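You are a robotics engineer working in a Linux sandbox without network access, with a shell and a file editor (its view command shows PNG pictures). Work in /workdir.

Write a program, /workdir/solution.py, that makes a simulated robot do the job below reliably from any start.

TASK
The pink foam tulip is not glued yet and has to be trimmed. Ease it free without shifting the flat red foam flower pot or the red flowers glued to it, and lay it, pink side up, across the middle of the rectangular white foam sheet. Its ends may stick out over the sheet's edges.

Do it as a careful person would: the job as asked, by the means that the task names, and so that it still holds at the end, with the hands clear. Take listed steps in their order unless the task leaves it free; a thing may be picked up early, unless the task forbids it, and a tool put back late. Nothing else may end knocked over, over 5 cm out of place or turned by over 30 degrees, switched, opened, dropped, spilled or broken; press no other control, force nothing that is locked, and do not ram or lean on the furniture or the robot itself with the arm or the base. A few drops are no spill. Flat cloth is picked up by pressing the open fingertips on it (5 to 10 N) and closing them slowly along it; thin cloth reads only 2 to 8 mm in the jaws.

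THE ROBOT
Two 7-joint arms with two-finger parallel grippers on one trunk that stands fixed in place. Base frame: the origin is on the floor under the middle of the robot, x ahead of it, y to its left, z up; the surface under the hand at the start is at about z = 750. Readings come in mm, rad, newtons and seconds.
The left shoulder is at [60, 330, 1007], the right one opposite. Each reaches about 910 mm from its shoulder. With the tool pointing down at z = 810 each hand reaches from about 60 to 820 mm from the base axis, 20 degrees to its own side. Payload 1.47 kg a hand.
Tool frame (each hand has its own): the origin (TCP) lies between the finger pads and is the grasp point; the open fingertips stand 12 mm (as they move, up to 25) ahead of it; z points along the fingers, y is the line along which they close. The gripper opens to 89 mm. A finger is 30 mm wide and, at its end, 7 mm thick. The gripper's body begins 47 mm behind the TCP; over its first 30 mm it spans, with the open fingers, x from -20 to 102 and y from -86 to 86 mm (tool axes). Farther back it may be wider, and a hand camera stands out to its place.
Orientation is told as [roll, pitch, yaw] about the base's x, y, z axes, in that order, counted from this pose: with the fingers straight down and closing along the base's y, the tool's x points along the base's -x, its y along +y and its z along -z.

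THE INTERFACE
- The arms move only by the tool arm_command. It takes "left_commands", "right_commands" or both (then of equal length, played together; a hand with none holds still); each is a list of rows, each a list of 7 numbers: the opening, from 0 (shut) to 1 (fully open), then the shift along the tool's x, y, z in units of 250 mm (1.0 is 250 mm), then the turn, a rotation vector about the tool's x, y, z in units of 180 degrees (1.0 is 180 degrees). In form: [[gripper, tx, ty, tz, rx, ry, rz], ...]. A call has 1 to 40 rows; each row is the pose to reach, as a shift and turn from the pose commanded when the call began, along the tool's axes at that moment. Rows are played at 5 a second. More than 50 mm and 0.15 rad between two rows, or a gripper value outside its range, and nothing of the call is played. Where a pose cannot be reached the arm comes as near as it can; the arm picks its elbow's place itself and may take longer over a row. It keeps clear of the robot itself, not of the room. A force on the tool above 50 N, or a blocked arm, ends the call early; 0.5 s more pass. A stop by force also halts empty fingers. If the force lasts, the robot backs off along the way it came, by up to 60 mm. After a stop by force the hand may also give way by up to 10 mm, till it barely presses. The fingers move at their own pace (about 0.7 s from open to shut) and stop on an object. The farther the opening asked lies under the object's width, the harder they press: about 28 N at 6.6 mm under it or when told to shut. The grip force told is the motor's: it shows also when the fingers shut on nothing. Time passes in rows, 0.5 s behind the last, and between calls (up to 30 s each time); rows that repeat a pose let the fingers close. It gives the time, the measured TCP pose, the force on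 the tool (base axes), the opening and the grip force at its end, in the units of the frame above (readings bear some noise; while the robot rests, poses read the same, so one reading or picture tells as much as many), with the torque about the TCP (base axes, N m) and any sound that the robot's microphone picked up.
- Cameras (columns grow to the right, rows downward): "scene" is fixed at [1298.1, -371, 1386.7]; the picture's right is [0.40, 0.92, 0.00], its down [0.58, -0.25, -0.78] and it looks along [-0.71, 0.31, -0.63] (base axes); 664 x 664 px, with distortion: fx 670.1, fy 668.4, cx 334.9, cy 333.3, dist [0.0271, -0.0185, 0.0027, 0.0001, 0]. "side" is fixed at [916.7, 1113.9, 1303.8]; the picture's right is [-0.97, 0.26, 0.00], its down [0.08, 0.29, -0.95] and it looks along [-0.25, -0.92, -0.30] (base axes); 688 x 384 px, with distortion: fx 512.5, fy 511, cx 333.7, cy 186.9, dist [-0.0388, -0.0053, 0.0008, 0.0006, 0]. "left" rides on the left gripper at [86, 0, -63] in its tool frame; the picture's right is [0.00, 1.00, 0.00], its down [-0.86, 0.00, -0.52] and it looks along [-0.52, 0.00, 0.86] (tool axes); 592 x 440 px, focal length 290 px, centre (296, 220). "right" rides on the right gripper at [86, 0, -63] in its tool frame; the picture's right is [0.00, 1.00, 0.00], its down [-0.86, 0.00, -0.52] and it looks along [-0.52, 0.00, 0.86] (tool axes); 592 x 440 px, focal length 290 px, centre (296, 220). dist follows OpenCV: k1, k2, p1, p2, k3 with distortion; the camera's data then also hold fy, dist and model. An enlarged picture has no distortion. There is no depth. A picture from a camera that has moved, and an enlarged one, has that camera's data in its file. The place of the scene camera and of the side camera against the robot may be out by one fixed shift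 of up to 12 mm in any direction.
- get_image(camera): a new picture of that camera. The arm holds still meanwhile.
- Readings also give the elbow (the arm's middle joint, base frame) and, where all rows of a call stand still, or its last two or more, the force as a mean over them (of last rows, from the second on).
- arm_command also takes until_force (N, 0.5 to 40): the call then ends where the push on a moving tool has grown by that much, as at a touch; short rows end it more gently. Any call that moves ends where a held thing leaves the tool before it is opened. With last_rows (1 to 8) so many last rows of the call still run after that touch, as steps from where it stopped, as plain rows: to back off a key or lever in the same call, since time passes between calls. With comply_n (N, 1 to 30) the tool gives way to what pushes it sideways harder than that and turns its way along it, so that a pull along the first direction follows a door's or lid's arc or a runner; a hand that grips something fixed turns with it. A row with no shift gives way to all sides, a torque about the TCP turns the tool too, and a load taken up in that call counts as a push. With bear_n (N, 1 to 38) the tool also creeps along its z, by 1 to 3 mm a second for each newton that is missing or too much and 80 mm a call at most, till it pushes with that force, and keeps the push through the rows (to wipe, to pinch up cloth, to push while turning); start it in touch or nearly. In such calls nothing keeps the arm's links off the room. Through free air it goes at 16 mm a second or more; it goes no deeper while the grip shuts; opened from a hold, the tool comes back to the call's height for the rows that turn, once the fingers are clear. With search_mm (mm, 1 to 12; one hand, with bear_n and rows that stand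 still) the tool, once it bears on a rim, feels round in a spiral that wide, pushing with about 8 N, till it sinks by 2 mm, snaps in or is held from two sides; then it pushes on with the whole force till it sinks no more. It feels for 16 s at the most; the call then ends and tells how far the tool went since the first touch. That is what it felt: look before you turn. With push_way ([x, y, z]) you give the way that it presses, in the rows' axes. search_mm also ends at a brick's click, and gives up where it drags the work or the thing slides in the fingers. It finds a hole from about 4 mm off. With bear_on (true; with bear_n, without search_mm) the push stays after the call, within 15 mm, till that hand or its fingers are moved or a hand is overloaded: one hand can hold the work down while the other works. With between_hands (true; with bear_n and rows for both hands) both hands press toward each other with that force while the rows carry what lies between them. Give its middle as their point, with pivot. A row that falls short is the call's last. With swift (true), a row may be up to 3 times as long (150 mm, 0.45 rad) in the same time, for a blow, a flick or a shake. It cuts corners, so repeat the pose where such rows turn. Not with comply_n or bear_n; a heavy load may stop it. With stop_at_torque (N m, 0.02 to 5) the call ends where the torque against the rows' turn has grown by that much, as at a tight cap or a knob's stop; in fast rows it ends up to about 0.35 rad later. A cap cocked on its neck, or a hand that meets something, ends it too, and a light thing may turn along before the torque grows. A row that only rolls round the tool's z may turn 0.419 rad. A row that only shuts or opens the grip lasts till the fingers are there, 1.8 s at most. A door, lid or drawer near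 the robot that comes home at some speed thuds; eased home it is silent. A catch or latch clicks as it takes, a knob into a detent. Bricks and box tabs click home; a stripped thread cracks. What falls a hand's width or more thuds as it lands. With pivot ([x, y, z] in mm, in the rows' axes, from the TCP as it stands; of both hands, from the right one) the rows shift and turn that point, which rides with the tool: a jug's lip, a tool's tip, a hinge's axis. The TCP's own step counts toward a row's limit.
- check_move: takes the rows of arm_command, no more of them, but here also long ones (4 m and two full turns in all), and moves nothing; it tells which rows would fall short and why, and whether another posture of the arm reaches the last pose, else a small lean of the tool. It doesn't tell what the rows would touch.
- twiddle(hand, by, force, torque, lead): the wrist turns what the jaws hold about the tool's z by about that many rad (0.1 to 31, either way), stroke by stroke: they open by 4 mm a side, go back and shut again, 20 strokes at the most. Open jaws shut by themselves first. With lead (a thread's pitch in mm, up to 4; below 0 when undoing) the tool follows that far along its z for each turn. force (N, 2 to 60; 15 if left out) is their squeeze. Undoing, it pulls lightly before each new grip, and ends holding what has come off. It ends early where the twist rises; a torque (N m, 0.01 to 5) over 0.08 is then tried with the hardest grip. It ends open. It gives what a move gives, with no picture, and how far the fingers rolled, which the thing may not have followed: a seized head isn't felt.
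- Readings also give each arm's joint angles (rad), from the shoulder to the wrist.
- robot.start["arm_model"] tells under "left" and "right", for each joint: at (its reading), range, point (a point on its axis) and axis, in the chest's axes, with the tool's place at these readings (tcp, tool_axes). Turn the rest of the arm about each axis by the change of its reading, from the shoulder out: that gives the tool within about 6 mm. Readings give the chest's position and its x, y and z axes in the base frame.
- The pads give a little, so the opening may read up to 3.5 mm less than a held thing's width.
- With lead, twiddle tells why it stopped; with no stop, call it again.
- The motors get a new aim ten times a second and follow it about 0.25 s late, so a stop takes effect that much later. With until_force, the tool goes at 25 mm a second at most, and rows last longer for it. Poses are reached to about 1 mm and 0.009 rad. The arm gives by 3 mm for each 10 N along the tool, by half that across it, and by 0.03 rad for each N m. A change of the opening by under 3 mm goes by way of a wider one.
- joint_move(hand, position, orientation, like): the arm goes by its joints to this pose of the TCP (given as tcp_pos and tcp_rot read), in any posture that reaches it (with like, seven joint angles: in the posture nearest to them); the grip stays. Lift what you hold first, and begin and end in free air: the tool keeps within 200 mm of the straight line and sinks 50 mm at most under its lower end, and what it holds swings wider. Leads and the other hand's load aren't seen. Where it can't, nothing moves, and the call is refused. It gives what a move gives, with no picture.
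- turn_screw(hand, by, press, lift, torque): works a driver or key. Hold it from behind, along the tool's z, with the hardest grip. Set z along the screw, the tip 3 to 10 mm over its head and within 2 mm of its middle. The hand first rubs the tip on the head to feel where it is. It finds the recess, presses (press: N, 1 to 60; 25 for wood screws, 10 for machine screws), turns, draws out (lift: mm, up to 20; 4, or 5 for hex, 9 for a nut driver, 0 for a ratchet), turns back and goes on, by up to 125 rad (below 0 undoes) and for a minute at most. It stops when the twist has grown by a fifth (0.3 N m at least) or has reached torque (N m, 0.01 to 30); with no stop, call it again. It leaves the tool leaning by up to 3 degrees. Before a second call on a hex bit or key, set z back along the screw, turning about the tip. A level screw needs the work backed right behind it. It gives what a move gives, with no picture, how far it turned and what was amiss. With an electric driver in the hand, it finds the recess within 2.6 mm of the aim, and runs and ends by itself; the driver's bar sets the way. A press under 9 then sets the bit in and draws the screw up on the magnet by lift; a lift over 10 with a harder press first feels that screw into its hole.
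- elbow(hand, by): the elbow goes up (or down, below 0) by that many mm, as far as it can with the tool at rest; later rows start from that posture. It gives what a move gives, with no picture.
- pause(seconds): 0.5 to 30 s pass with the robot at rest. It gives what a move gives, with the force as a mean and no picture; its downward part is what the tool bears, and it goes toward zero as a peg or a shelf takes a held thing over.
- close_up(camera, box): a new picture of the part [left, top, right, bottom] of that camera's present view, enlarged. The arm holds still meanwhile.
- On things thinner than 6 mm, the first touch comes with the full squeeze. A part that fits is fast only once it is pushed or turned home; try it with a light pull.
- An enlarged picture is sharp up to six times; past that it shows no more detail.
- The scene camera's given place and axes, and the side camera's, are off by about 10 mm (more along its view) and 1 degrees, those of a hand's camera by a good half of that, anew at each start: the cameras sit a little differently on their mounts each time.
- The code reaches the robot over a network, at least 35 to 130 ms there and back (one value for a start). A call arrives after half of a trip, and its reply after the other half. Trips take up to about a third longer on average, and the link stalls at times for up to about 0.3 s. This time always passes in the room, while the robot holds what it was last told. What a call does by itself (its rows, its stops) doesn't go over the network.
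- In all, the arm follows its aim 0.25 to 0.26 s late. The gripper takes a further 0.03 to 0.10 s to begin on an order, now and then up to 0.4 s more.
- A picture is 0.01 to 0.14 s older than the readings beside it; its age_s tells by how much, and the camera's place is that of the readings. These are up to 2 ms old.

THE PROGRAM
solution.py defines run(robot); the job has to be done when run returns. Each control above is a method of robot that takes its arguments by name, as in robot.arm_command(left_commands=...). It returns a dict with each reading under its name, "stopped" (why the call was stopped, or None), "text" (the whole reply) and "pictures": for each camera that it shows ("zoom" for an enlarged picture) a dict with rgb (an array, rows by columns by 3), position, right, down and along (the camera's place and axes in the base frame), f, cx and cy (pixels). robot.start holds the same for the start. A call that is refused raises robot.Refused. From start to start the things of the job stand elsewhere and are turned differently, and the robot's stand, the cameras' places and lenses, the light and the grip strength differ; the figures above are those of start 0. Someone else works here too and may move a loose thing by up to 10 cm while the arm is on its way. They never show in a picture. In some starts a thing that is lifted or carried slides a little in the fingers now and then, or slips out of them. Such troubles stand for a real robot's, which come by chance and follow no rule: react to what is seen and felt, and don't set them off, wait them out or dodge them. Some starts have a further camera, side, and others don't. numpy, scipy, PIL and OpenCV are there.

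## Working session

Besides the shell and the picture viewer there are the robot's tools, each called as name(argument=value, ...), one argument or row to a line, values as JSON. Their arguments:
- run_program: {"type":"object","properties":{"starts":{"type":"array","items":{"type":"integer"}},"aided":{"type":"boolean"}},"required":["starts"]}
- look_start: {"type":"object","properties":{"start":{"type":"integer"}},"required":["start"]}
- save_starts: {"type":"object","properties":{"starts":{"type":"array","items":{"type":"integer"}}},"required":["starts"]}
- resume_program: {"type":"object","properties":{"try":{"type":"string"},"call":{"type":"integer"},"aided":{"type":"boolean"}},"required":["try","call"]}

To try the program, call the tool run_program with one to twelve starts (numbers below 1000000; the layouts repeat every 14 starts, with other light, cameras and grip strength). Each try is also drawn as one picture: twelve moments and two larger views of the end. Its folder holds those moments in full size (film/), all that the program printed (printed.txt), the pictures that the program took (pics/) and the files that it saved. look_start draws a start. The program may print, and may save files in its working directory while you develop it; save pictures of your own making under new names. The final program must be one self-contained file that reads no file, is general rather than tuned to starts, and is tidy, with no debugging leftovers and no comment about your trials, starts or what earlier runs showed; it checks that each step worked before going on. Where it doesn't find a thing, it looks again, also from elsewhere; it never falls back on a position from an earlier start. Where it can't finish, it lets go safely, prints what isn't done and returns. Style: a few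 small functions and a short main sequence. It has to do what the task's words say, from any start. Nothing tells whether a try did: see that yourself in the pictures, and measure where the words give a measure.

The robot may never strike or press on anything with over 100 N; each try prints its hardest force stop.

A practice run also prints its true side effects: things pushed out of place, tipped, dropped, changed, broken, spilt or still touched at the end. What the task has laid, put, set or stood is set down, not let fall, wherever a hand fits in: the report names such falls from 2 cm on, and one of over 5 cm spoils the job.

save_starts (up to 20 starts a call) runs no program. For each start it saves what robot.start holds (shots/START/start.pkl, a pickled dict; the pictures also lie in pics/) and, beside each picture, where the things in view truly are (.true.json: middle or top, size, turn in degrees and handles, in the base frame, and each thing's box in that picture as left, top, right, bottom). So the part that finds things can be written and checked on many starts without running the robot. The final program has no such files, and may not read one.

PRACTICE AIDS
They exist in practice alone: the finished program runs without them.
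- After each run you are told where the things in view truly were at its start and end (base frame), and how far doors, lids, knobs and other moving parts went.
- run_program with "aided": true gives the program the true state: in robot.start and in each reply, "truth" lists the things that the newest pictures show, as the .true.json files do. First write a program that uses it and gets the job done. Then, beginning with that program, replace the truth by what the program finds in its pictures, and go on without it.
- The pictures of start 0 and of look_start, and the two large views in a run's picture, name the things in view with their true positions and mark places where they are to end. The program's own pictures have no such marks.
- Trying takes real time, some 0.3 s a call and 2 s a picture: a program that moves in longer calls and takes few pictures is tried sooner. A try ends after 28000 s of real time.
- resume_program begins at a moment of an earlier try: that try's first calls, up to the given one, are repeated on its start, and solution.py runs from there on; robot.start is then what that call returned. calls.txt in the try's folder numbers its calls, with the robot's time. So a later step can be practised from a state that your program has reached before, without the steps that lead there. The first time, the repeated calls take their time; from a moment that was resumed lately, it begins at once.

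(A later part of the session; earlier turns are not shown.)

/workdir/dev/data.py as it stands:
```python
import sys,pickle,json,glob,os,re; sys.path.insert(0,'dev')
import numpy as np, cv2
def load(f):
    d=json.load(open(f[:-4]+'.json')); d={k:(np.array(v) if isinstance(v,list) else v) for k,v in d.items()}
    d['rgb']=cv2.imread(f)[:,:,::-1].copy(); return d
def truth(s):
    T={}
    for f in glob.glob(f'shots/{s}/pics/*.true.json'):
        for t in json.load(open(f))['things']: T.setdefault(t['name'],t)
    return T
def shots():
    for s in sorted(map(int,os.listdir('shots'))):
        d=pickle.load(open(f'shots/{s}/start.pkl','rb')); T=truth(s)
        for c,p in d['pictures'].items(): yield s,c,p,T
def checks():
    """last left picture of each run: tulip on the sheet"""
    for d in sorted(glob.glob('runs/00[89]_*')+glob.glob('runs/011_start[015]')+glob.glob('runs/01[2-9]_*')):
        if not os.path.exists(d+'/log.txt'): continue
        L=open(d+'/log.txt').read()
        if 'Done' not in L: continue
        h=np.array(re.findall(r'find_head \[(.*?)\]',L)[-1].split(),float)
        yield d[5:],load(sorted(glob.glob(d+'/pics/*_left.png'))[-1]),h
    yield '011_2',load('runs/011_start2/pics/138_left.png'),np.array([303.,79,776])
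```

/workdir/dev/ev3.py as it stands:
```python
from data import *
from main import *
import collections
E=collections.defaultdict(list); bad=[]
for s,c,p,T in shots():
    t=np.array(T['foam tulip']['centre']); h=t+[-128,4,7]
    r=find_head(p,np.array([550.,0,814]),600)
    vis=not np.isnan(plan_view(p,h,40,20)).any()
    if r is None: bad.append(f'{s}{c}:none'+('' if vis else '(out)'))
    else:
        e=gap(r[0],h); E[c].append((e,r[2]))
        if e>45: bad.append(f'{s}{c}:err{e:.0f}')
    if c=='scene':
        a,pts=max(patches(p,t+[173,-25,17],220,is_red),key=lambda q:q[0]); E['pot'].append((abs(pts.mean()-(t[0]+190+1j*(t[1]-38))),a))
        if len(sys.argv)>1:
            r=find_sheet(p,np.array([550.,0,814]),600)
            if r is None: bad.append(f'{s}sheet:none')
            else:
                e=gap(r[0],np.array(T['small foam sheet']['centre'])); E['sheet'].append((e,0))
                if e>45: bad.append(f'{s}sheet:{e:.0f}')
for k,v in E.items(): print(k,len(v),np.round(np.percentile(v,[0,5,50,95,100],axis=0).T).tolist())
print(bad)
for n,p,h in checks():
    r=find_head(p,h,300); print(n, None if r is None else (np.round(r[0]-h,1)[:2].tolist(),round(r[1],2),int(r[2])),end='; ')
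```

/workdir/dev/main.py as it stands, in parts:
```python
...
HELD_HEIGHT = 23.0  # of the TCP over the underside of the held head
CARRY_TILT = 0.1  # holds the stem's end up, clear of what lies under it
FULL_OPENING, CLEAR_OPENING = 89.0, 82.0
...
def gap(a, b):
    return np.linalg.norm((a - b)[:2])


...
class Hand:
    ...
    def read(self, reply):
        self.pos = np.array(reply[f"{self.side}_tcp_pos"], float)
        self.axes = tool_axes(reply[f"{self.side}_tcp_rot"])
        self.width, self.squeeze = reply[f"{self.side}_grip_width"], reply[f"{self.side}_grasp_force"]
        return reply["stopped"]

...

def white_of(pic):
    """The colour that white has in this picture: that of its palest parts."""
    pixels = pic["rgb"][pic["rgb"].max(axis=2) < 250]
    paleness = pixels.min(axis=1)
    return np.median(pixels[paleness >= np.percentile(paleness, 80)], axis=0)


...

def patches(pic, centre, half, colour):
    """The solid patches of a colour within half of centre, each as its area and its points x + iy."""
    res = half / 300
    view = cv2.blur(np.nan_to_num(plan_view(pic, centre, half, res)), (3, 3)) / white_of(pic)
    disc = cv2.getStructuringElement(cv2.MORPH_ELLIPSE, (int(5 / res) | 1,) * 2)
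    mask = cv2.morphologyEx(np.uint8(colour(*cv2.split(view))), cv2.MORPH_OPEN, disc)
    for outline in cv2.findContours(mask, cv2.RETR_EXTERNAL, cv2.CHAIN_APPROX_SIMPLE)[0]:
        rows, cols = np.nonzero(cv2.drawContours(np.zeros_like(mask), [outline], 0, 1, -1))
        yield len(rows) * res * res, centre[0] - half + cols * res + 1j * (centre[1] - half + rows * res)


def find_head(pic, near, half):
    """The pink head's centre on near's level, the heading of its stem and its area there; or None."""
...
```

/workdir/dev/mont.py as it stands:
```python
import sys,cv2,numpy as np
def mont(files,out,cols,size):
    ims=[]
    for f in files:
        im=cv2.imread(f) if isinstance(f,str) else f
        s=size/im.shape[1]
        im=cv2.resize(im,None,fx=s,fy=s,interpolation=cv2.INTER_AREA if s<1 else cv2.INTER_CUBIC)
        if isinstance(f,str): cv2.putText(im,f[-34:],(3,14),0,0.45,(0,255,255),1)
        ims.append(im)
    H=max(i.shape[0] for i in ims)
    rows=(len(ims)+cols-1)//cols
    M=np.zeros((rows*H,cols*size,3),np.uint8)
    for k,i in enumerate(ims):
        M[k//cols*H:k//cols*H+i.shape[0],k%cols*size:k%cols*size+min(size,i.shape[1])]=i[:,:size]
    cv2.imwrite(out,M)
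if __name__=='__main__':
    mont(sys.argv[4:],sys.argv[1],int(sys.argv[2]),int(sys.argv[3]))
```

run_program(
  starts=[2,11,8,9],
  aided=true,
)

```text
start 2: the program ran to its end; ended at 226 s after 187 calls; force stops 0; side effects: none; picture: runs/015_start2/film.png
truly, at the start (base frame, mm): foam tulip middle [771.0, -145.0, 807.0], turned 90.0 degrees; small foam sheet middle [329.0, 223.0, 756.0], turned 171.0 degrees; foam flower pot middle [961.0, -183.0, 801.0], turned 90.0 degrees; foam flower middle [759.0, -195.0, 791.0], turned 90.0 degrees; foam flower middle [756.0, -117.0, 791.0], turned 90.0 degrees; foam offcut middle [629.0, 201.0, 819.0], turned 96.0 degrees; foam flower middle [761.0, -273.0, 791.0], turned 90.0 degrees; foam offcut middle [654.0, 179.0, 810.0], turned 144.0 degrees; foam offcut middle [642.0, 267.0, 786.0], turned 65.0 degrees; foam flower middle [785.0, -66.0, 791.0], turned 90.0 degrees; foam offcut middle [628.0, 83.0, 789.0], turned 3.0 degrees; foam offcut middle [672.0, 79.0, 823.0], turned 94.0 degrees; foam bar middle [681.0, 278.0, 795.0], turned 29.0 degrees; foam offcut middle [681.0, 72.0, 806.0], turned 67.0 degrees; foam offcut middle [728.0, 207.0, 828.0], turned 121.0 degrees; foam scrap middle [689.0, 257.0, 793.0], turned 102.0 degrees
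truly, at the end (base frame, mm): foam tulip middle [316.0, 51.0, 766.0], turned 178.0 degrees; small foam sheet middle [329.0, 223.0, 756.0], turned 171.0 degrees; foam flower pot middle [961.0, -183.0, 801.0], turned 90.0 degrees; pot of red poster paint middle [300.0, 660.0, 771.0], turned 90.0 degrees; unpainted foam flower head middle [469.0, 661.0, 759.0], turned 104.0 degrees; pot of green poster paint middle [300.0, 750.0, 771.0], turned 90.0 degrees; flat paint brush middle [375.0, 740.0, 755.0], turned 92.0 degrees; unpainted foam flower head middle [469.0, 760.0, 759.0], turned 74.0 degrees; foam sheet offcut middle [624.0, 432.0, 766.0], turned 102.0 degrees; foam offcut middle [628.0, 83.0, 789.0], turned 3.0 degrees; foam stem middle [546.0, 741.0, 755.0], turned 90.0 degrees
truly, parts that move: wooden box lid turns from 0 (shut) to 100 (open) degrees: -0 at the start, -0 to -0 on the way, -0 at the end
test drop after 15
Setback: test drop.
Setback: the tulip slipped out of the fingers.
Setback: the tulip is not where it was seen.
Setback: the tulip is not where it was seen.
Setback: the tulip is not where it was seen.
Setback: the tulip is not where it was seen.
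Not done: the tulip does not lie across the middle of the sheet.

start 11: the program ran to its end; ended at 233 s after 182 calls; force stops 0; side effects: none; picture: runs/015_start11/film.png
truly, at the start (base frame, mm): foam tulip middle [771.0, -45.0, 807.0], turned 90.0 degrees; small foam sheet middle [340.0, 212.0, 756.0], turned -15.0 degrees; foam flower pot middle [961.0, -83.0, 801.0], turned 90.0 degrees; foam offcut middle [629.0, 301.0, 819.0], turned 96.0 degrees; foam offcut middle [654.0, 279.0, 810.0], turned 144.0 degrees; foam offcut middle [642.0, 367.0, 786.0], turned 65.0 degrees; foam bar middle [681.0, 378.0, 795.0], turned 29.0 degrees; foam flower middle [759.0, -95.0, 791.0], turned 90.0 degrees; foam offcut middle [728.0, 307.0, 828.0], turned 121.0 degrees; foam scrap middle [689.0, 357.0, 793.0], turned 102.0 degrees; foam flower middle [756.0, -17.0, 791.0], turned 90.0 degrees; foam offcut middle [672.0, 179.0, 823.0], turned 94.0 degrees; foam offcut middle [628.0, 183.0, 789.0], turned 3.0 degrees; foam flower middle [761.0, -173.0, 791.0], turned 90.0 degrees; foam offcut middle [730.0, 288.0, 806.0], turned 101.0 degrees; foam offcut middle [681.0, 172.0, 806.0], turned 67.0 degrees
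truly, at the end (base frame, mm): foam tulip middle [338.0, 213.0, 769.0], turned 170.0 degrees; small foam sheet middle [342.0, 214.0, 756.0], turned -16.0 degrees; foam flower pot middle [961.0, -83.0, 801.0], turned 90.0 degrees; foam offcut middle [629.0, 301.0, 819.0], turned 96.0 degrees; scrap tub middle [340.0, -710.0, 785.0], turned 90.0 degrees; foam offcut middle [642.0, 367.0, 786.0], turned 65.0 degrees; foam offcut middle [654.0, 279.0, 810.0], turned 144.0 degrees; foam bar middle [681.0, 378.0, 795.0], turned 29.0 degrees; wooden box lid middle [650.0, -476.0, 819.0], turned to -0.0 degrees (shut 0.0, open 100.0); foam offcut middle [628.0, 183.0, 789.0], turned 3.0 degrees; foam scrap middle [689.0, 357.0, 793.0], turned 102.0 degrees; foam sheet offcut middle [624.0, 532.0, 766.0], turned 102.0 degrees; foam offcut middle [672.0, 179.0, 823.0], turned 94.0 degrees; foam offcut middle [728.0, 307.0, 828.0], turned 121.0 degrees; wooden box middle [650.0, -476.0, 781.0], turned 85.0 degrees; pencil middle [450.0, -790.0, 754.0], turned 96.0 degrees
truly, parts that move: wooden box lid turns from 0 (shut) to 100 (open) degrees: -0 at the start, -0 to -0 on the way, -0 at the end
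Setback: the tulip slipped out of the fingers.
test drop after 175
Setback: test drop.
Setback: test regrip on the sheet.
Done: the tulip lies pink side up, 2 mm from the sheet's middle.

start 8: the program ran to its end; ended at 191 s after 158 calls; force stops 0; side effects: none; picture: runs/015_start8/film.png
truly, at the start (base frame, mm): foam tulip middle [771.0, -95.0, 807.0], turned 90.0 degrees; small foam sheet middle [361.0, -66.0, 756.0], turned -5.0 degrees; foam flower pot middle [961.0, -133.0, 801.0], turned 90.0 degrees; foam offcut middle [628.0, 133.0, 789.0], turned 3.0 degrees; foam offcut middle [672.0, 129.0, 823.0], turned 94.0 degrees; foam offcut middle [629.0, 251.0, 819.0], turned 96.0 degrees; foam offcut middle [681.0, 122.0, 806.0], turned 67.0 degrees; foam offcut middle [654.0, 229.0, 810.0], turned 144.0 degrees; foam offcut middle [728.0, 257.0, 828.0], turned 121.0 degrees; foam offcut middle [642.0, 317.0, 786.0], turned 65.0 degrees; foam flower middle [785.0, -16.0, 791.0], turned 90.0 degrees; foam offcut middle [730.0, 238.0, 806.0], turned 101.0 degrees; foam leaf middle [747.0, 67.0, 785.0], turned 126.0 degrees; foam flower middle [756.0, -67.0, 791.0], turned 90.0 degrees; foam scrap middle [689.0, 307.0, 793.0], turned 102.0 degrees; foam leaf middle [756.0, 160.0, 786.0], turned 177.0 degrees
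truly, at the end (base frame, mm): foam tulip middle [349.0, -67.0, 769.0], turned -178.0 degrees; small foam sheet middle [361.0, -66.0, 756.0], turned -5.0 degrees; foam flower pot middle [961.0, -133.0, 801.0], turned 90.0 degrees; foam offcut middle [628.0, 133.0, 789.0], turned 3.0 degrees; foam offcut middle [672.0, 129.0, 823.0], turned 94.0 degrees; foam offcut middle [629.0, 251.0, 819.0], turned 96.0 degrees; foam offcut middle [681.0, 122.0, 806.0], turned 67.0 degrees; foam offcut middle [654.0, 229.0, 810.0], turned 144.0 degrees; scrap tub middle [340.0, -760.0, 785.0], turned 90.0 degrees; wooden box lid middle [650.0, -526.0, 819.0], turned to -0.0 degrees (shut 0.0, open 100.0); foam offcut middle [642.0, 317.0, 786.0], turned 65.0 degrees; foam flower middle [757.0, -67.0, 791.0], turned 90.0 degrees; foam flower middle [785.0, -16.0, 791.0], turned 90.0 degrees; wooden box middle [650.0, -526.0, 781.0], turned 85.0 degrees; foam offcut middle [728.0, 257.0, 828.0], turned 121.0 degrees; foam leaf middle [747.0, 67.0, 785.0], turned 126.0 degrees
truly, parts that move: wooden box lid turns from 0 (shut) to 100 (open) degrees: -0 at the start, -0 to -0 on the way, -0 at the end
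test drop after 200
Setback: test drop.
Setback: test regrip on the sheet.
Done: the tulip lies pink side up, 2 mm from the sheet's middle.

start 9: the program ran to its end; ended at 194 s after 150 calls; force stops 0; side effects: none; picture: runs/015_start9/film.png
truly, at the start (base frame, mm): foam tulip middle [771.0, -95.0, 807.0], turned 90.0 degrees; small foam sheet middle [354.0, 104.0, 756.0], turned 90.0 degrees; foam flower pot middle [961.0, -133.0, 801.0], turned 90.0 degrees; foam offcut middle [629.0, 251.0, 819.0], turned 96.0 degrees; foam flower middle [759.0, -145.0, 791.0], turned 90.0 degrees; foam flower middle [761.0, -223.0, 791.0], turned 90.0 degrees; foam offcut middle [654.0, 229.0, 810.0], turned 144.0 degrees; foam flower middle [756.0, -67.0, 791.0], turned 90.0 degrees; foam offcut middle [628.0, 133.0, 789.0], turned 3.0 degrees; foam offcut middle [672.0, 129.0, 823.0], turned 94.0 degrees; foam offcut middle [642.0, 317.0, 786.0], turned 65.0 degrees; foam offcut middle [681.0, 122.0, 806.0], turned 67.0 degrees; foam offcut middle [728.0, 257.0, 828.0], turned 121.0 degrees; foam bar middle [681.0, 328.0, 795.0], turned 29.0 degrees; foam scrap middle [689.0, 307.0, 793.0], turned 102.0 degrees; foam flower middle [805.0, -263.0, 791.0], turned 90.0 degrees
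truly, at the end (base frame, mm): foam tulip middle [341.0, 98.0, 769.0], turned -173.0 degrees; small foam sheet middle [354.0, 104.0, 756.0], turned 90.0 degrees; foam flower pot middle [961.0, -133.0, 801.0], turned 90.0 degrees; foam offcut middle [629.0, 251.0, 819.0], turned 96.0 degrees; foam offcut middle [654.0, 229.0, 810.0], turned 144.0 degrees; foam offcut middle [628.0, 133.0, 789.0], turned 3.0 degrees; foam offcut middle [642.0, 317.0, 786.0], turned 65.0 degrees; scrap tub middle [340.0, -760.0, 785.0], turned 90.0 degrees; foam offcut middle [672.0, 129.0, 823.0], turned 94.0 degrees; foam bar middle [681.0, 328.0, 795.0], turned 29.0 degrees; wooden box lid middle [650.0, -526.0, 819.0], turned to -0.0 degrees (shut 0.0, open 100.0); foam scrap middle [689.0, 307.0, 793.0], turned 102.0 degrees; foam offcut middle [681.0, 122.0, 806.0], turned 67.0 degrees; foam offcut middle [728.0, 257.0, 828.0], turned 121.0 degrees; foam offcut middle [730.0, 238.0, 806.0], turned 101.0 degrees; wooden box middle [650.0, -526.0, 781.0], turned 85.0 degrees
truly, parts that move: wooden box lid turns from 0 (shut) to 100 (open) degrees: -0 at the start, -0 to -0 on the way, -0 at the end
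test drop after 30
Setback: test drop.
Setback: test regrip on the sheet.
Done: the tulip lies pink side up, 3 mm from the sheet's middle.
```

```bash
cd /workdir && grep -A18 -B9 'slipped out' runs/015_start2/log.txt | sed -e 's/|pot[^|]*//' | cut -c1-170; grep -B3 'slipped out' runs/015_start11/log.txt | sed -e 's/|pot[^|]*//' | cut -c1-170; python3 dev/mont.py /tmp/m.png 3 560 $(ls runs/015_start2/pics/*right.png | tail -3)
```

```text
88 110s grip_head>jaws  R 543.2 -130.5 823.9 / 0.007 0.002 3.002 w 63.2 6.2 Fz -0.2  |lip 670 -135 807 y90 t0 |eet 329 223 756 y171 t0 
89 112s grip_head>jaws  R 543.2 -130.5 823.9 / 0.007 0.002 3.002 w 63.4 3.3 Fz -0.1  |lip 670 -135 807 y90 t0 |eet 329 223 756 y171 t0 
90 113s bring_over>jaws  R 543.2 -130.4 824.1 / 0.007 0.002 3.002 w 62.5 17.6 Fz 0.2  |lip 670 -135 808 y90 t0 |eet 329 223 756 y171 t0 
91 114s bring_over>carry  R 542.9 -130.4 844.5 / -0.002 0.1 3.009 w 62.5 17.4 Fz -0.2  |lip 672 -134 833 y90 t3 |eet 329 223 756 y171 t0 
92 118s bring_over>carry  R 250.0 -129.8 842.9 / -0.002 0.101 3.009 w 62.5 17.8 Fz 0.0  |lip 379 -137 821 y89 t2 |eet 329 223 756 y171 t0 
93 120s bring_over>carry  R 253.9 -171.6 845.3 / -0.001 0.098 -2.759 w 62.5 17.5 Fz -0.1  |lip 369 -114 823 y118 t2 |eet 329 223 756 y171 t0 
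94 122s bring_over>carry  R 278.5 -203.9 845.4 / 0.005 0.096 -2.234 w 62.5 17.4 Fz -0.6  |lip 350 -96 823 y148 t2 |eet 329 223 756 y171 t0 
95 123s bring_over>carry  R 317.7 -221.4 843.3 / -0.001 0.103 -1.714 w 62.5 17.5 Fz -1.4  |lip 326 -92 821 y178 t1 |eet 329 223 756 y171 t0 
96 126s centre_over>carry  R 310.1 3.9 831.2 / 0.0 0.103 -1.707 w 51.3 0.1 Fz 0.6  |lip 316 51 766 y178 t3 |eet 329 223 756 y171 t0 STOP stopped in row 15 (right hand): t
PRINT Setback: the tulip slipped out of the fingers.
97 128s set_down>jaws  R 311.6 2.6 831.0 / 0.0 0.103 -1.709 w 82.4 0.1 Fz 0.8  |lip 316 51 766 y178 t3 |eet 329 223 756 y171 t0 
98 130s set_down>move  R 311.5 2.8 979.7 / 0.0 0.105 -1.709 w 82.4 0.1 Fz -0.3  |lip 316 51 766 y178 t3 |eet 329 223 756 y171 t0 
99 131s set_down>jaws  R 311.6 2.9 979.6 / 0.0 0.103 -1.709 w 88.7 0.0 Fz 0.1  |lip 316 51 766 y178 t3 |eet 329 223 756 y171 t0 
100 134s stand_aside>travel JM R 340.3 -518.9 1080.5 / 0.0 0.501 -1.567 w 88.7 0.1 Fz 0.0 E -51 -555 1163 j7 -1.522  |lip 316 51 766 y178 t3 |eet 329 223 756 y171 t0 
101 134s stand_aside>travel JM L 340.1 519.8 1080.1 / 0.002 0.501 1.575 w 88.9 0.0 Fz 0.6 E -28 595 1107 j7 -1.312  |lip 316 51 766 y178 t3 |eet 329 223 756 y171 t0 
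   = find_sheet [326. 228. 762.] 1.4
104 140s search>look  R 260.7 86.2 1037.5 / 0.004 0.705 -2.014 w 88.7 0.0 Fz 0.1  |lip 316 51 766 y178 t3 |eet 329 223 756 y171 t0 
   = find_sheet [328.2 219.2 762. ] 1.4
   = find_head [327.56 -38.57 800.  ] 1.32 4920.0
108 143s search>look  R 222.5 -150.8 1074.6 / -0.004 0.714 -2.313 w 88.7 0.1 Fz 0.1  |lip 316 51 766 y178 t3 |eet 329 223 756 y171 t0 
   = find_head [301.04 -84.67 800.  ] 1.42 4237.42
111 145s g>measure_head  R 302.8 -125.2 981.8 / -0.003 0.538 -1.565 w 88.7 0.0 Fz -0.1  |lip 316 51 766 y178 t3 |eet 329 223 756 y171 t0 
   = find_head [308.55 -80.46 800.  ] 1.43 3829.54
114 147s g>measure_head  R 308.3 -120.6 877.1 / 0.002 0.546 -1.565 w 88.7 0.0 Fz 0.2  |lip 316 51 766 y178 t3 |eet 329 223 756 y171 t0 
   = find_head [309.02 -84.53 776.49] 1.38 3785.1
117 150s g>measure_head  R 268.5 -85.8 862.2 / -0.002 0.543 -3.138 w 88.7 0.1 Fz -0.2  |lip 316 51 766 y178 t3 |eet 329 223 756 y171 t0 
   = find_head None
PRINT Setback: the tulip is not where it was seen.
46 62s draw_out>carry  R 587.4 -35.4 831.8 / -0.002 -0.026 3.035 w 63.9 2.0 Fz 0.3  |lip 714 -39 813 y90 t1 |eet 340 212 756 y-15 t0 
   = find_pot [956.32 -76.37 823.4 ]
48 63s draw_out>carry  R 576.6 -34.8 832.9 / -0.004 -0.022 3.035 w 64.0 0.1 Fz -0.1  |lip 703 -39 813 y90 t2 |eet 340 212 756 y-15 t0 
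PRINT Setback: the tulip slipped out of the fingers.
```

View /tmp/m.png

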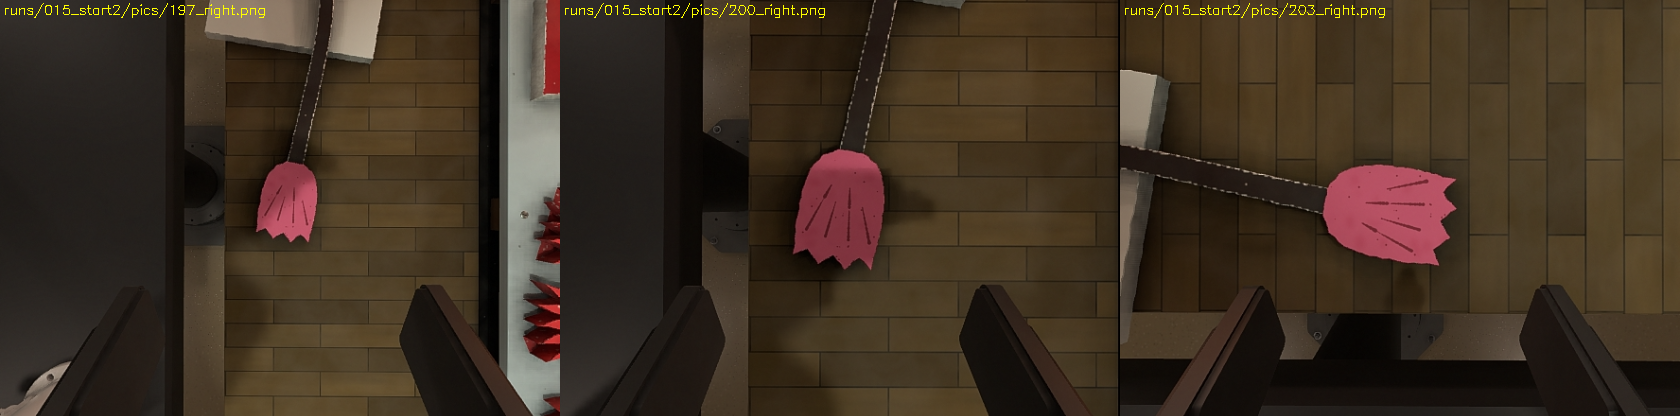

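```bash
cd /workdir && cat > dev/ev5.py <<'EOF'
from data import *
import main
from main import *
from multiprocessing import Pool
cv2.setNumThreads(1)
def W_none(pic): return np.ones(3)
def W_grey(pic):
    px=pic['rgb'].reshape(-1,3).astype(float); px=px[(px.min(1)>0.65*px.max(1))&(px.max(1)<250)]
    w=np.sqrt((px**2).sum(0)+1e6); return w/w[0]
def P_grey(r,g,b): return (r>40)&(g<0.7*r)&(b>0.44*r)&(b<r)&(b-g>0.06*r)
def P_fix(r,g,b): return (r>40)&(g<0.68*r)&(b>0.38*r)&(b<r)&(b-g>0.12*(b-0.15*r))
def P_adapt(r,g,b):
    q=np.where((r>40)&(g<0.68*r)&(b<r)&(b>g),(2*b-g)/(r+1),0).astype(np.float32)
    lev=cv2.blur(q,(15,15)).max()
    return q>np.clip(0.7*lev,0.42,0.58)
M={'grey':(W_grey,P_grey),'fix':(W_none,P_fix),'adapt':(W_none,P_adapt)}
def use(m): main.white_of,main.is_pink=M[m]
def build():
    S=[]
    for s,c,p,T in shots():
        if c=='scene': S.append((f'{s}{c}','scene',p,np.array(T['foam tulip']['centre'])+[-128,4,7.],600))
    for n,p,h in checks(): S.append((n,'chk',p,h,300))
    use('grey')
    for d in sorted(glob.glob('runs/00[89]_*')+glob.glob('runs/01[1-9]_*')):
        k=0
        for f in sorted(glob.glob(d+'/pics/*_right.png'))[1:]:
            p=load(f)
            if p['along'][2]<-0.99 and p['position'][2]<1040 and k<8:
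                k+=1; S.append((f[5:],'near',p,p['position']-[0,0,200.],160))
    return S
S=build()
G={'0':(1,1,1),'warm':(1.07,1,.91),'cool':(.93,1,1.09),'green':(1,1.07,1),'mag':(1,.93,1),'dark':(.6,.6,.6)}
def job(i):
    n,k,p,h,half=S[i]; o={}
    for m in M:
        use(m)
        for g,v in G.items():
            q=dict(p,rgb=np.clip(p['rgb']*np.array(v),0,255).astype(np.uint8))
            r=find_head(q,h if k!='scene' else np.array([550.,0,814]),half)
            o[m,g]=(np.nan,np.nan) if r is None or gap(r[0],h)>55 else (r[2],r[1])
    return o
if __name__=='__main__':
    R=Pool(os.cpu_count()).map(job,range(len(S)))
    for kind in ('scene','chk','near'):
        I=[i for i in range(len(S)) if S[i][1]==kind]; print(kind,len(I))
        ref=np.array([np.nanmedian([v[0] for v in R[i].values()]) for i in I])
        for m in M:
            o=f'  {m:6}'
            for g in G:
                a=np.array([R[i][m,g][0] for i in I])/ref-1
                o+=f' | {g} miss {np.isnan(a).sum()} >4% {(abs(a)>.04).sum()} max {np.nanmax(abs(a))*100:.0f}'
            print(o)
EOF
nproc; time python3 dev/ev5.py
```

```text
2
scene 80
  grey   | 0 miss 0 >4% 10 max 9 | warm miss 0 >4% 3 max 7 | cool miss 0 >4% 23 max 11 | green miss 0 >4% 14 max 10 | mag miss 0 >4% 14 max 10 | dark miss 0 >4% 5 max 8
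  fix    | 0 miss 0 >4% 9 max 44 | warm miss 2 >4% 77 max 35 | cool miss 25 >4% 44 max 45 | green miss 0 >4% 59 max 39 | mag miss 1 >4% 68 max 47 | dark miss 0 >4% 9 max 11
  adapt  | 0 miss 0 >4% 20 max 8 | warm miss 0 >4% 59 max 26 | cool miss 0 >4% 3 max 10 | green miss 0 >4% 49 max 11 | mag miss 0 >4% 9 max 10 | dark miss 0 >4% 30 max 9
chk 21
  grey   | 0 miss 0 >4% 0 max 3 | warm miss 0 >4% 0 max 2 | cool miss 0 >4% 0 max 4 | green miss 0 >4% 1 max 4 | mag miss 0 >4% 1 max 4 | dark miss 0 >4% 1 max 5
  fix    | 0 miss 0 >4% 5 max 8 | warm miss 3 >4% 18 max 23 | cool miss 0 >4% 0 max 3 | green miss 0 >4% 17 max 26 | mag miss 0 >4% 0 max 4 | dark miss 0 >4% 9 max 8
  adapt  | 0 miss 0 >4% 0 max 3 | warm miss 1 >4% 9 max 11 | cool miss 0 >4% 1 max 4 | green miss 0 >4% 2 max 5 | mag miss 0 >4% 11 max 6 | dark miss 0 >4% 0 max 4
near 94
  grey   | 0 miss 0 >4% 0 max 1 | warm miss 0 >4% 0 max 1 | cool miss 0 >4% 0 max 1 | green miss 0 >4% 0 max 1 | mag miss 0 >4% 0 max 1 | dark miss 0 >4% 0 max 2
  fix    | 0 miss 0 >4% 0 max 3 | warm miss 12 >4% 51 max 26 | cool miss 0 >4% 5 max 57 | green miss 0 >4% 29 max 9 | mag miss 0 >4% 0 max 2 | dark miss 0 >4% 0 max 3
  adapt  | 0 miss 0 >4% 0 max 2 | warm miss 4 >4% 3 max 6 | cool miss 0 >4% 0 max 2 | green miss 0 >4% 0 max 2 | mag miss 0 >4% 1 max 7 | dark miss 0 >4% 0 max 2
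real	2m33.731s
user	3m46.518s
sys	1m10.798s
```

```bash
cd /workdir && python3 - <<'EOF'
s=open('dev/main.py').read()
def rep(a,b):
    global s
    assert s.count(a)==1,a
    s=s.replace(a,b)
a=s.index('def white_of'); b=s.index('def patches')
s=s[:a]+'''def colour_cast(pic):
    """The tint of the picture's white and grey parts, the brightest counting most."""
    pixels = np.float64(pic["rgb"]).reshape(-1, 3)
    low, high = pixels.min(axis=1), pixels.max(axis=1)
    tint = np.linalg.norm(pixels[(low > 0.65 * high) & (high < 250)], axis=0) + 100
    return tint / tint[0]


def is_pink(r, g, b):
    return (r > 40) & (g < 0.7 * r) & (b > 0.44 * r) & (b < r) & (b - g > 0.06 * r)


def is_red(r, g, b):
    return (r > 40) & (g < 0.44 * r) & (b < 0.44 * r)


'''+s[b:]
rep('white_of(pic)','colour_cast(pic)')
rep('CARRY_TILT = 0.1 ','CARRY_TILT = 0.14 ')
open('dev/main.py','w').write(s)
EOF
python3 dev/ev3.py | cut -c1-700 | head -7
cat > dev/test2.py <<'EOF'

# ---- practice-only: wrong first sighting of the sheet, and the left hand as the working one ----
_search = search
def search(robot, hand, finder, name):
    c, h = _search(robot, hand, finder, name)
    if name == "white sheet":
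        c = c + ([30, -95, 0] if c[1] > 100 else [-20, 97, 0]); h += 0.3
    return c, h
_init = Hand.__init__
def init(self, robot, side):
    _init(self, robot, side)
    if side == "left" and abs(robot.start["left_tcp_pos"][0] - 432.7) < 1: self.shoulder = self.shoulder + [90, -60, 0]
Hand.__init__ = init
EOF
cat dev/main.py dev/test2.py dev/wrap.py > solution.py; python3 -m py_compile solution.py
```

```text
scene 80 [[3.0, 5.0, 16.0, 38.0, 45.0], [4712.0, 5075.0, 5370.0, 6267.0, 6880.0]]
pot 80 [[2.0, 6.0, 15.0, 34.0, 50.0], [18465.0, 19233.0, 20212.0, 21347.0, 22040.0]]
right 73 [[1.0, 3.0, 10.0, 258.0, 620.0], [2508.0, 3578.0, 5464.0, 5951.0, 6212.0]]
side 76 [[1.0, 4.0, 15.0, 39.0, 66.0], [5072.0, 5603.0, 6540.0, 8658.0, 8976.0]]
left 68 [[1.0, 2.0, 11.0, 25.0, 516.0], [2168.0, 2537.0, 5002.0, 5803.0, 6144.0]]
['0left:none', '3left:none', '5right:none(out)', '6right:none', '6side:err66', '8right:err602', '8left:none', '10left:err516', '13right:err620', '16side:err51', '26left:none', '28right:none', '30right:none(out)', '32side:none', '40left:none', '41right:err606', '41side:none', '44right:none(out)', '44left:none(out)', '48left:none', '51side:none', '56right:err600', '64right:none', '64left:none', '68right:none', '68left:none', '71side:err54', '73side:none', '74left:none', '76left:none', '78left:none']
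008_start12 ([-0.1, 0.2], np.float64(1.77), 4833); 008_start13 ([0.1, 0.3], np.float64(1.45), 5396); 008_start8 ([0.1, -0.0], np.float64(1.47), 4820); 009_start1 ([0.4, 0.6], np.float64(1.21), 5048); 009_start10 ([0.2, 0.3], np.float64(1.44), 4473); 009_start14 ([-0.0, 0.6], np.float64(1.74), 4463); 009_start16 ([0.2, 0.3], np.float64(1.37), 4806); 009_start19 ([0.1, 0.8], np.float64(1.62), 5127); 009_start20 ([-0.1, 0.5], np.float64(1.99), 4646); 009_start3 ([0.1, 0.2], np.float64(1.26), 4956); 009_start4 ([0.1, 0.2], np.float64(1.49), 4975); 009_start6 ([0.1, 0.8], np.float64(1.99), 5119); 009_start7 ([0.1, 0.0], np.float64(1.18), 4910); 009_start9 ([-0.2, 0.3], np.float64(1.53), 4869); 01
```

run_program(
  starts=[0,2,40],
  aided=true,
)

```text
start 0: the program ran to its end; ended at 100 s after 77 calls; force stops 0; side effects: none; picture: runs/016_start0/film.png
truly, at the start (base frame, mm): foam tulip middle [771.0, -45.0, 807.0], turned 90.0 degrees; small foam sheet middle [407.0, -2.0, 757.0], turned -79.0 degrees; foam flower pot middle [961.0, -83.0, 801.0], turned 90.0 degrees; foam offcut middle [628.0, 183.0, 789.0], turned 3.0 degrees; foam offcut middle [672.0, 179.0, 823.0], turned 94.0 degrees; foam offcut middle [629.0, 301.0, 819.0], turned 96.0 degrees; foam offcut middle [681.0, 172.0, 806.0], turned 67.0 degrees; foam offcut middle [654.0, 279.0, 810.0], turned 144.0 degrees; foam offcut middle [642.0, 367.0, 786.0], turned 65.0 degrees; foam offcut middle [728.0, 307.0, 828.0], turned 121.0 degrees; foam offcut middle [730.0, 288.0, 806.0], turned 101.0 degrees; foam flower middle [785.0, 34.0, 791.0], turned 90.0 degrees; foam scrap middle [689.0, 357.0, 793.0], turned 102.0 degrees; foam flower middle [756.0, -17.0, 791.0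], turned 90.0 degrees; foam leaf middle [747.0, 117.0, 785.0], turned 126.0 degrees; foam bar middle [681.0, 378.0, 795.0], turned 29.0 degrees
truly, at the end (base frame, mm): foam tulip middle [412.0, -3.0, 770.0], turned 15.0 degrees; small foam sheet middle [407.0, -2.0, 757.0], turned -79.0 degrees; foam flower pot middle [961.0, -84.0, 801.0], turned 90.0 degrees; foam flower middle [759.0, -96.0, 791.0], turned 90.0 degrees; foam flower middle [760.0, -174.0, 791.0], turned 90.0 degrees; foam flower middle [756.0, -18.0, 791.0], turned 90.0 degrees; pot of red poster paint middle [300.0, 760.0, 771.0], turned 90.0 degrees; foam flower middle [804.0, -213.0, 791.0], turned 90.0 degrees; foam sheet offcut middle [624.0, 532.0, 766.0], turned 102.0 degrees; foam flower middle [784.0, 33.0, 791.0], turned 90.0 degrees; wooden box lid middle [650.0, -476.0, 819.0], turned to -0.0 degrees (shut 0.0, open 100.0); foam offcut middle [642.0, 367.0, 786.0], turned 65.0 degrees; foam offcut middle [629.0, 301.0, 819.0], turned 96.0 degrees
truly, parts that move: wooden box lid turns from 0 (shut) to 100 (open) degrees: -0 at the start, -0 to -0 on the way, -0 at the end
Done: the tulip lies pink side up, 13 mm from the sheet's middle.

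start 2: the program ran to its end; ended at 142 s after 111 calls; force stops 0; side effects: none; picture: runs/016_start2/film.png
truly, at the start (base frame, mm): foam tulip middle [771.0, -145.0, 807.0], turned 90.0 degrees; small foam sheet middle [329.0, 223.0, 756.0], turned 171.0 degrees; foam flower pot middle [961.0, -183.0, 801.0], turned 90.0 degrees; foam flower middle [759.0, -195.0, 791.0], turned 90.0 degrees; foam flower middle [756.0, -117.0, 791.0], turned 90.0 degrees; foam offcut middle [629.0, 201.0, 819.0], turned 96.0 degrees; foam flower middle [761.0, -273.0, 791.0], turned 90.0 degrees; foam offcut middle [654.0, 179.0, 810.0], turned 144.0 degrees; foam offcut middle [642.0, 267.0, 786.0], turned 65.0 degrees; foam flower middle [785.0, -66.0, 791.0], turned 90.0 degrees; foam offcut middle [628.0, 83.0, 789.0], turned 3.0 degrees; foam offcut middle [672.0, 79.0, 823.0], turned 94.0 degrees; foam bar middle [681.0, 278.0, 795.0], turned 29.0 degrees; foam offcut middle [681.0, 72.0, 806.0], turned 67.0 degrees; foam offcut middle [728.0, 207.0, 828.0], turned 121.0 degrees; foam scrap middle [689.0, 257.0, 793.0], turned 102.0 degrees
truly, at the end (base frame, mm): foam tulip middle [321.0, 219.0, 769.0], turned 176.0 degrees; small foam sheet middle [331.0, 228.0, 756.0], turned 171.0 degrees; foam flower pot middle [961.0, -183.0, 801.0], turned 90.0 degrees; pot of red poster paint middle [300.0, 660.0, 771.0], turned 90.0 degrees; foam sheet offcut middle [624.0, 432.0, 766.0], turned 102.0 degrees; foam offcut middle [629.0, 201.0, 819.0], turned 96.0 degrees; foam offcut middle [642.0, 267.0, 786.0], turned 65.0 degrees; wooden box lid middle [650.0, -576.0, 819.0], turned to -0.0 degrees (shut 0.0, open 100.0); unpainted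 foam flower head middle [469.0, 661.0, 759.0], turned 104.0 degrees; scrap tub middle [340.0, -810.0, 785.0], turned 90.0 degrees; foam bar middle [681.0, 278.0, 795.0], turned 29.0 degrees; foam offcut middle [654.0, 179.0, 810.0], turned 144.0 degrees; wooden box middle [650.0, -576.0, 781.0], turned 85.0 degrees; foam scrap middle [689.0, 257.0, 793.0], turned 102.0 degrees
truly, parts that move: wooden box lid turns from 0 (shut) to 100 (open) degrees: -0 at the start, -0 to -0 on the way, -0 at the end
Setback: the tulip slipped out of the fingers.
Done: the tulip lies pink side up, 6 mm from the sheet's middle.

start 40: the program ran to its end; ended at 96 s after 78 calls; force stops 0; side effects: none; picture: runs/016_start40/film.png
truly, at the start (base frame, mm): foam tulip middle [821.0, -95.0, 807.0], turned 90.0 degrees; small foam sheet middle [372.0, 4.0, 756.0], turned -167.0 degrees; foam flower pot middle [1011.0, -133.0, 801.0], turned 90.0 degrees; foam flower middle [811.0, -223.0, 791.0], turned 90.0 degrees; foam offcut middle [679.0, 251.0, 819.0], turned 96.0 degrees; foam offcut middle [678.0, 133.0, 789.0], turned 3.0 degrees; foam flower middle [809.0, -145.0, 791.0], turned 90.0 degrees; foam offcut middle [722.0, 129.0, 823.0], turned 94.0 degrees; foam offcut middle [704.0, 229.0, 810.0], turned 144.0 degrees; wooden box lid middle [700.0, -526.0, 819.0], turned to -0.0 degrees (shut 0.0, open 100.0); foam offcut middle [731.0, 122.0, 806.0], turned 67.0 degrees; foam flower middle [855.0, -263.0, 791.0], turned 90.0 degrees; foam flower middle [806.0, -67.0, 791.0], turned 90.0 degrees; wooden box middle [700.0, -526.0, 781.0], turned 85.0 degrees; foam offcut middle [692.0, 317.0, 786.0], turned 65.0 degrees; foam offcut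 middle [778.0, 257.0, 828.0], turned 121.0 degrees
truly, at the end (base frame, mm): foam tulip middle [363.0, 7.0, 769.0], turned -160.0 degrees; small foam sheet middle [373.0, 4.0, 756.0], turned -167.0 degrees; foam flower pot middle [1011.0, -133.0, 801.0], turned 90.0 degrees; foam offcut middle [679.0, 251.0, 819.0], turned 96.0 degrees; foam offcut middle [678.0, 133.0, 789.0], turned 3.0 degrees; scrap tub middle [390.0, -760.0, 785.0], turned 90.0 degrees; foam offcut middle [722.0, 129.0, 823.0], turned 94.0 degrees; foam offcut middle [704.0, 229.0, 810.0], turned 144.0 degrees; foam offcut middle [731.0, 122.0, 806.0], turned 67.0 degrees; foam offcut middle [692.0, 317.0, 786.0], turned 65.0 degrees; wooden box lid middle [700.0, -526.0, 819.0], turned to -0.0 degrees (shut 0.0, open 100.0)
truly, parts that move: wooden box lid turns from 0 (shut) to 100 (open) degrees: -0 at the start, -0 to -0 on the way, -0 at the end
Done: the tulip lies pink side up, 8 mm from the sheet's middle.
```

```bash
cd /workdir && grep -e 'carry' -e set_down -e PRINT -e 'grip_head>move' runs/016_start2/log.txt | sed -e 's/|pot[^|]*//' | cut -c1-165 | tail -32; cat > /tmp/t.py <<'EOF'
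import sys; sys.path.insert(0,'dev')
from data import *
from main import *
A=[];B=[]
for s,c,p,T in shots():
    h=np.array(T['foam tulip']['centre'])+[-128,4,7]
    for a,pts in patches(p,np.array([550.,0,814]),600,is_pink):
        if a>1500:
            e=abs(pts.mean()-h[0]-1j*h[1])
            (A if e<70 else B).append((f'{s}{c}',int(a),round(float(pts.std()/np.sqrt(a)),2),np.round(pts.mean()).item()))
print(np.percentile([a[2] for a in A],[0,50,90,98,100]),[a[:3] for a in A if a[2]>.47]); print(B)
EOF
python3 /tmp/t.py
```

```text
31 49s grip_head>move  R 643.2 -142.6 818.3 / 0.0 -0.001 3.037 w 82.3 0.1 Fz 0.5  |lip 771 -145 807 y90 t0 |eet 329 223 756 y171 t0 
32 50s grip_head>move  R 643.2 -142.3 825.0 / 0.0 -0.001 3.037 w 82.3 0.1 Fz -0.6  |lip 771 -145 807 y90 t0 |eet 329 223 756 y171 t0 
37 54s draw_out>carry  R 643.9 -142.9 828.0 / -0.003 -0.011 3.037 w 63.7 1.8 Fz 0.9  |lip 772 -146 809 y90 t1 |eet 329 223 756 y171 t0 
39 56s draw_out>carry  R 631.7 -141.4 831.0 / 0.005 -0.012 3.037 w 63.7 2.1 Fz 0.1  |lip 760 -145 812 y90 t1 |eet 329 223 756 y171 t0 
41 58s draw_out>carry  R 621.1 -138.6 830.0 / 0.005 -0.012 3.038 w 63.7 2.2 Fz -0.4  |lip 749 -142 811 y90 t1 |eet 329 223 756 y171 t0 
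43 59s draw_out>carry  R 609.2 -139.3 831.7 / -0.004 -0.017 3.037 w 63.7 2.0 Fz 0.1  |lip 737 -143 811 y90 t1 |eet 329 223 756 y171 t0 
45 61s draw_out>carry  R 598.2 -137.9 832.5 / -0.005 -0.017 3.039 w 63.9 0.0 Fz -0.3  |lip 726 -141 812 y90 t2 |eet 329 223 756 y171 t0 
PRINT Setback: the tulip slipped out of the fingers.
46 62s set_down>jaws  R 598.3 -138.0 832.4 / -0.003 -0.018 3.047 w 81.5 0.0 Fz -0.9  |lip 726 -140 807 y91 t0 |eet 329 223 756 y171 t0 
47 64s set_down>move  R 597.5 -138.2 980.1 / -0.005 -0.016 3.047 w 81.5 0.2 Fz -1.2  |lip 726 -140 807 y91 t0 |eet 329 223 756 y171 t0 
48 65s set_down>jaws  R 597.6 -138.0 979.2 / 0.004 -0.019 3.047 w 88.9 0.1 Fz -0.6  |lip 726 -140 807 y91 t0 |eet 329 223 756 y171 t0 
72 95s grip_head>move  R 597.4 -138.2 818.3 / 0.003 -0.002 3.012 w 81.7 0.0 Fz -0.4  |lip 726 -140 807 y91 t0 |eet 329 223 756 y171 t0 
73 96s grip_head>move  R 598.1 -137.9 824.4 / 0.002 -0.002 3.012 w 81.7 0.1 Fz -0.1  |lip 726 -140 807 y91 t0 |eet 329 223 756 y171 t0 
78 100s draw_out>carry  R 598.0 -138.4 828.3 / -0.002 -0.009 3.012 w 63.5 2.7 Fz -0.3  |lip 726 -141 810 y91 t1 |eet 329 223 756 y171 t0 
80 102s draw_out>carry  R 586.6 -136.6 828.6 / -0.002 -0.009 3.014 w 63.5 2.9 Fz 0.0  |lip 715 -139 811 y91 t1 |eet 329 223 756 y171 t0 
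82 103s draw_out>carry  R 575.4 -134.3 830.5 / 0.007 -0.012 3.013 w 63.5 3.4 Fz -0.3  |lip 703 -137 812 y91 t1 |eet 329 223 756 y171 t0 
84 105s draw_out>carry  R 565.2 -133.9 832.2 / -0.003 -0.017 3.014 w 63.5 2.6 Fz 0.7  |lip 693 -136 812 y91 t1 |eet 329 223 756 y171 t0 
86 107s draw_out>carry  R 554.2 -132.0 832.4 / 0.001 -0.026 3.013 w 63.5 3.2 Fz 0.2  |lip 682 -135 812 y91 t2 |eet 329 223 756 y171 t0 
89 109s bring_over>carry  R 553.6 -132.5 851.5 / 0.002 0.138 3.018 w 62.5 18.4 Fz -0.3  |lip 684 -136 830 y91 t1 |eet 329 223 756 y171 t0 
90 113s bring_over>carry  R 278.6 -132.7 850.3 / -0.003 0.141 3.018 w 62.5 17.5 Fz 1.1  |lip 410 -136 829 y91 t1 |eet 329 223 756 y171 t0 
91 115s bring_over>carry  R 287.9 -179.3 852.1 / 0.002 0.143 -2.653 w 62.5 17.2 Fz -0.3  |lip 397 -106 831 y126 t1 |eet 329 223 756 y171 t0 
92 117s bring_over>carry  R 323.8 -215.4 851.6 / -0.003 0.139 -2.031 w 62.5 17.2 Fz -1.1  |lip 371 -94 820 y161 t5 |eet 329 223 756 y171 t0 
93 118s bring_over>carry  R 370.1 -220.5 851.3 / -0.002 0.141 -1.412 w 62.5 17.4 Fz 0.4  |lip 338 -94 820 y-164 t5 |eet 329 223 756 y171 t0 
94 122s centre_over>carry  R 378.8 -2.5 825.1 / 0.005 0.135 -1.414 w 62.5 17.5 Fz 0.1  |lip 348 124 790 y-164 t6 |eet 330 227 756 y171 t0 
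98 127s centre_over>carry  R 306.8 88.5 824.3 / -0.002 0.141 -1.737 w 62.5 17.6 Fz 0.5  |lip 318 218 790 y177 t6 |eet 330 227 756 y171 t0 
102 130s centre_over>carry  R 306.9 91.0 797.9 / 0.0 0.005 -1.751 w 62.5 17.0 Fz 0.5  |lip 320 219 775 y176 t2 |eet 331 228 756 y171 t0 
103 133s set_down>move  R 307.8 91.1 786.1 / 0.0 0.005 -1.751 w 62.5 17.8 Fz 0.3  |lip 321 219 771 y176 t1 |eet 331 228 756 y171 t0 STOP stopped in row 9 (right hand
104 134s set_down>jaws  R 307.8 91.1 786.1 / 0.0 0.005 -1.751 w 66.9 0.1 Fz 0.4  |lip 321 219 769 y176 t0 |eet 331 228 756 y171 t0 
105 135s set_down>jaws  R 307.6 91.2 786.1 / 0.0 0.005 -1.751 w 81.8 0.0 Fz 0.5  |lip 321 219 769 y176 t0 |eet 331 228 756 y171 t0 
106 137s set_down>move  R 307.8 91.7 980.2 / -0.002 0.002 -1.751 w 81.8 0.0 Fz 0.2  |lip 321 219 769 y176 t0 |eet 331 228 756 y171 t0 
107 138s set_down>jaws  R 307.5 92.0 980.2 / -0.002 0.0 -1.749 w 88.7 0.0 Fz -0.3  |lip 321 219 769 y176 t0 |eet 331 228 756 y171 t0 
PRINT Done: the tulip lies pink side up, 6 mm from the sheet's middle.
[0.41   0.42   0.45   0.5098 0.56  ] [('0right', 3816, 0.5), ('16side', 8560, 0.48), ('19left', 2540, 0.56), ('21left', 2764, 0.52), ('27right', 2508, 0.55), ('28left', 2508, 0.49), ('32right', 4432, 0.49), ('35left', 2592, 0.5), ('40left', 1748, 0.52), ('64left', 1788, 0.54), ('69right', 2672, 0.54), ('75left', 2308, 0.51), ('76right', 4180, 0.48)]
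[('0right', 3616, 0.59, (1036-475j)), ('8right', 3704, 0.66, (1050-535j)), ('10left', 4360, 0.59, (1042-419j)), ('13right', 3388, 0.64, (1016-586j)), ('14right', 6684, 0.7, (1064-475j)), ('14left', 2624, 0.66, (1037-446j)), ('21right', 3232, 0.65, (1051-580j)), ('22right', 1884, 0.56, (1007-517j)), ('22left', 1600, 0.46, (991-423j)), ('34right', 1892, 0.49, (1093-470j)), ('34left', 3076, 0.66, (1032-409j)), ('36left', 1636, 0.67, (1023-488j)), ('36side', 1604, 0.65, (1116-445j)), ('41right', 3108, 0.65, (1004-578j)), ('56right', 5072, 0.57, (1055-477j)), ('56left', 3292, 0.68, (1034-434j)), ('59left', 1824, 0.47, (1069-461j)), ('60left', 1704, 0.45, (1053-538j)), ('61left', 1524, 0.46, (1063-444j)), ('62right', 1576, 0.48, (1075-468j)), ('65right', 3096, 0.56, (1062-507j)), ('67right', 1936, 0.5, (1062-460j)), ('69right', 1596, 0.51, (1060-552j)), ('71side', 3048, 0.56, (1109-513j)), ('73left', 1536, 0.44, (1034-438j)), ('76right', 1804, 0.64, (996-470j)), ('80right', 1704, 0.44, (1068-512j))]
```

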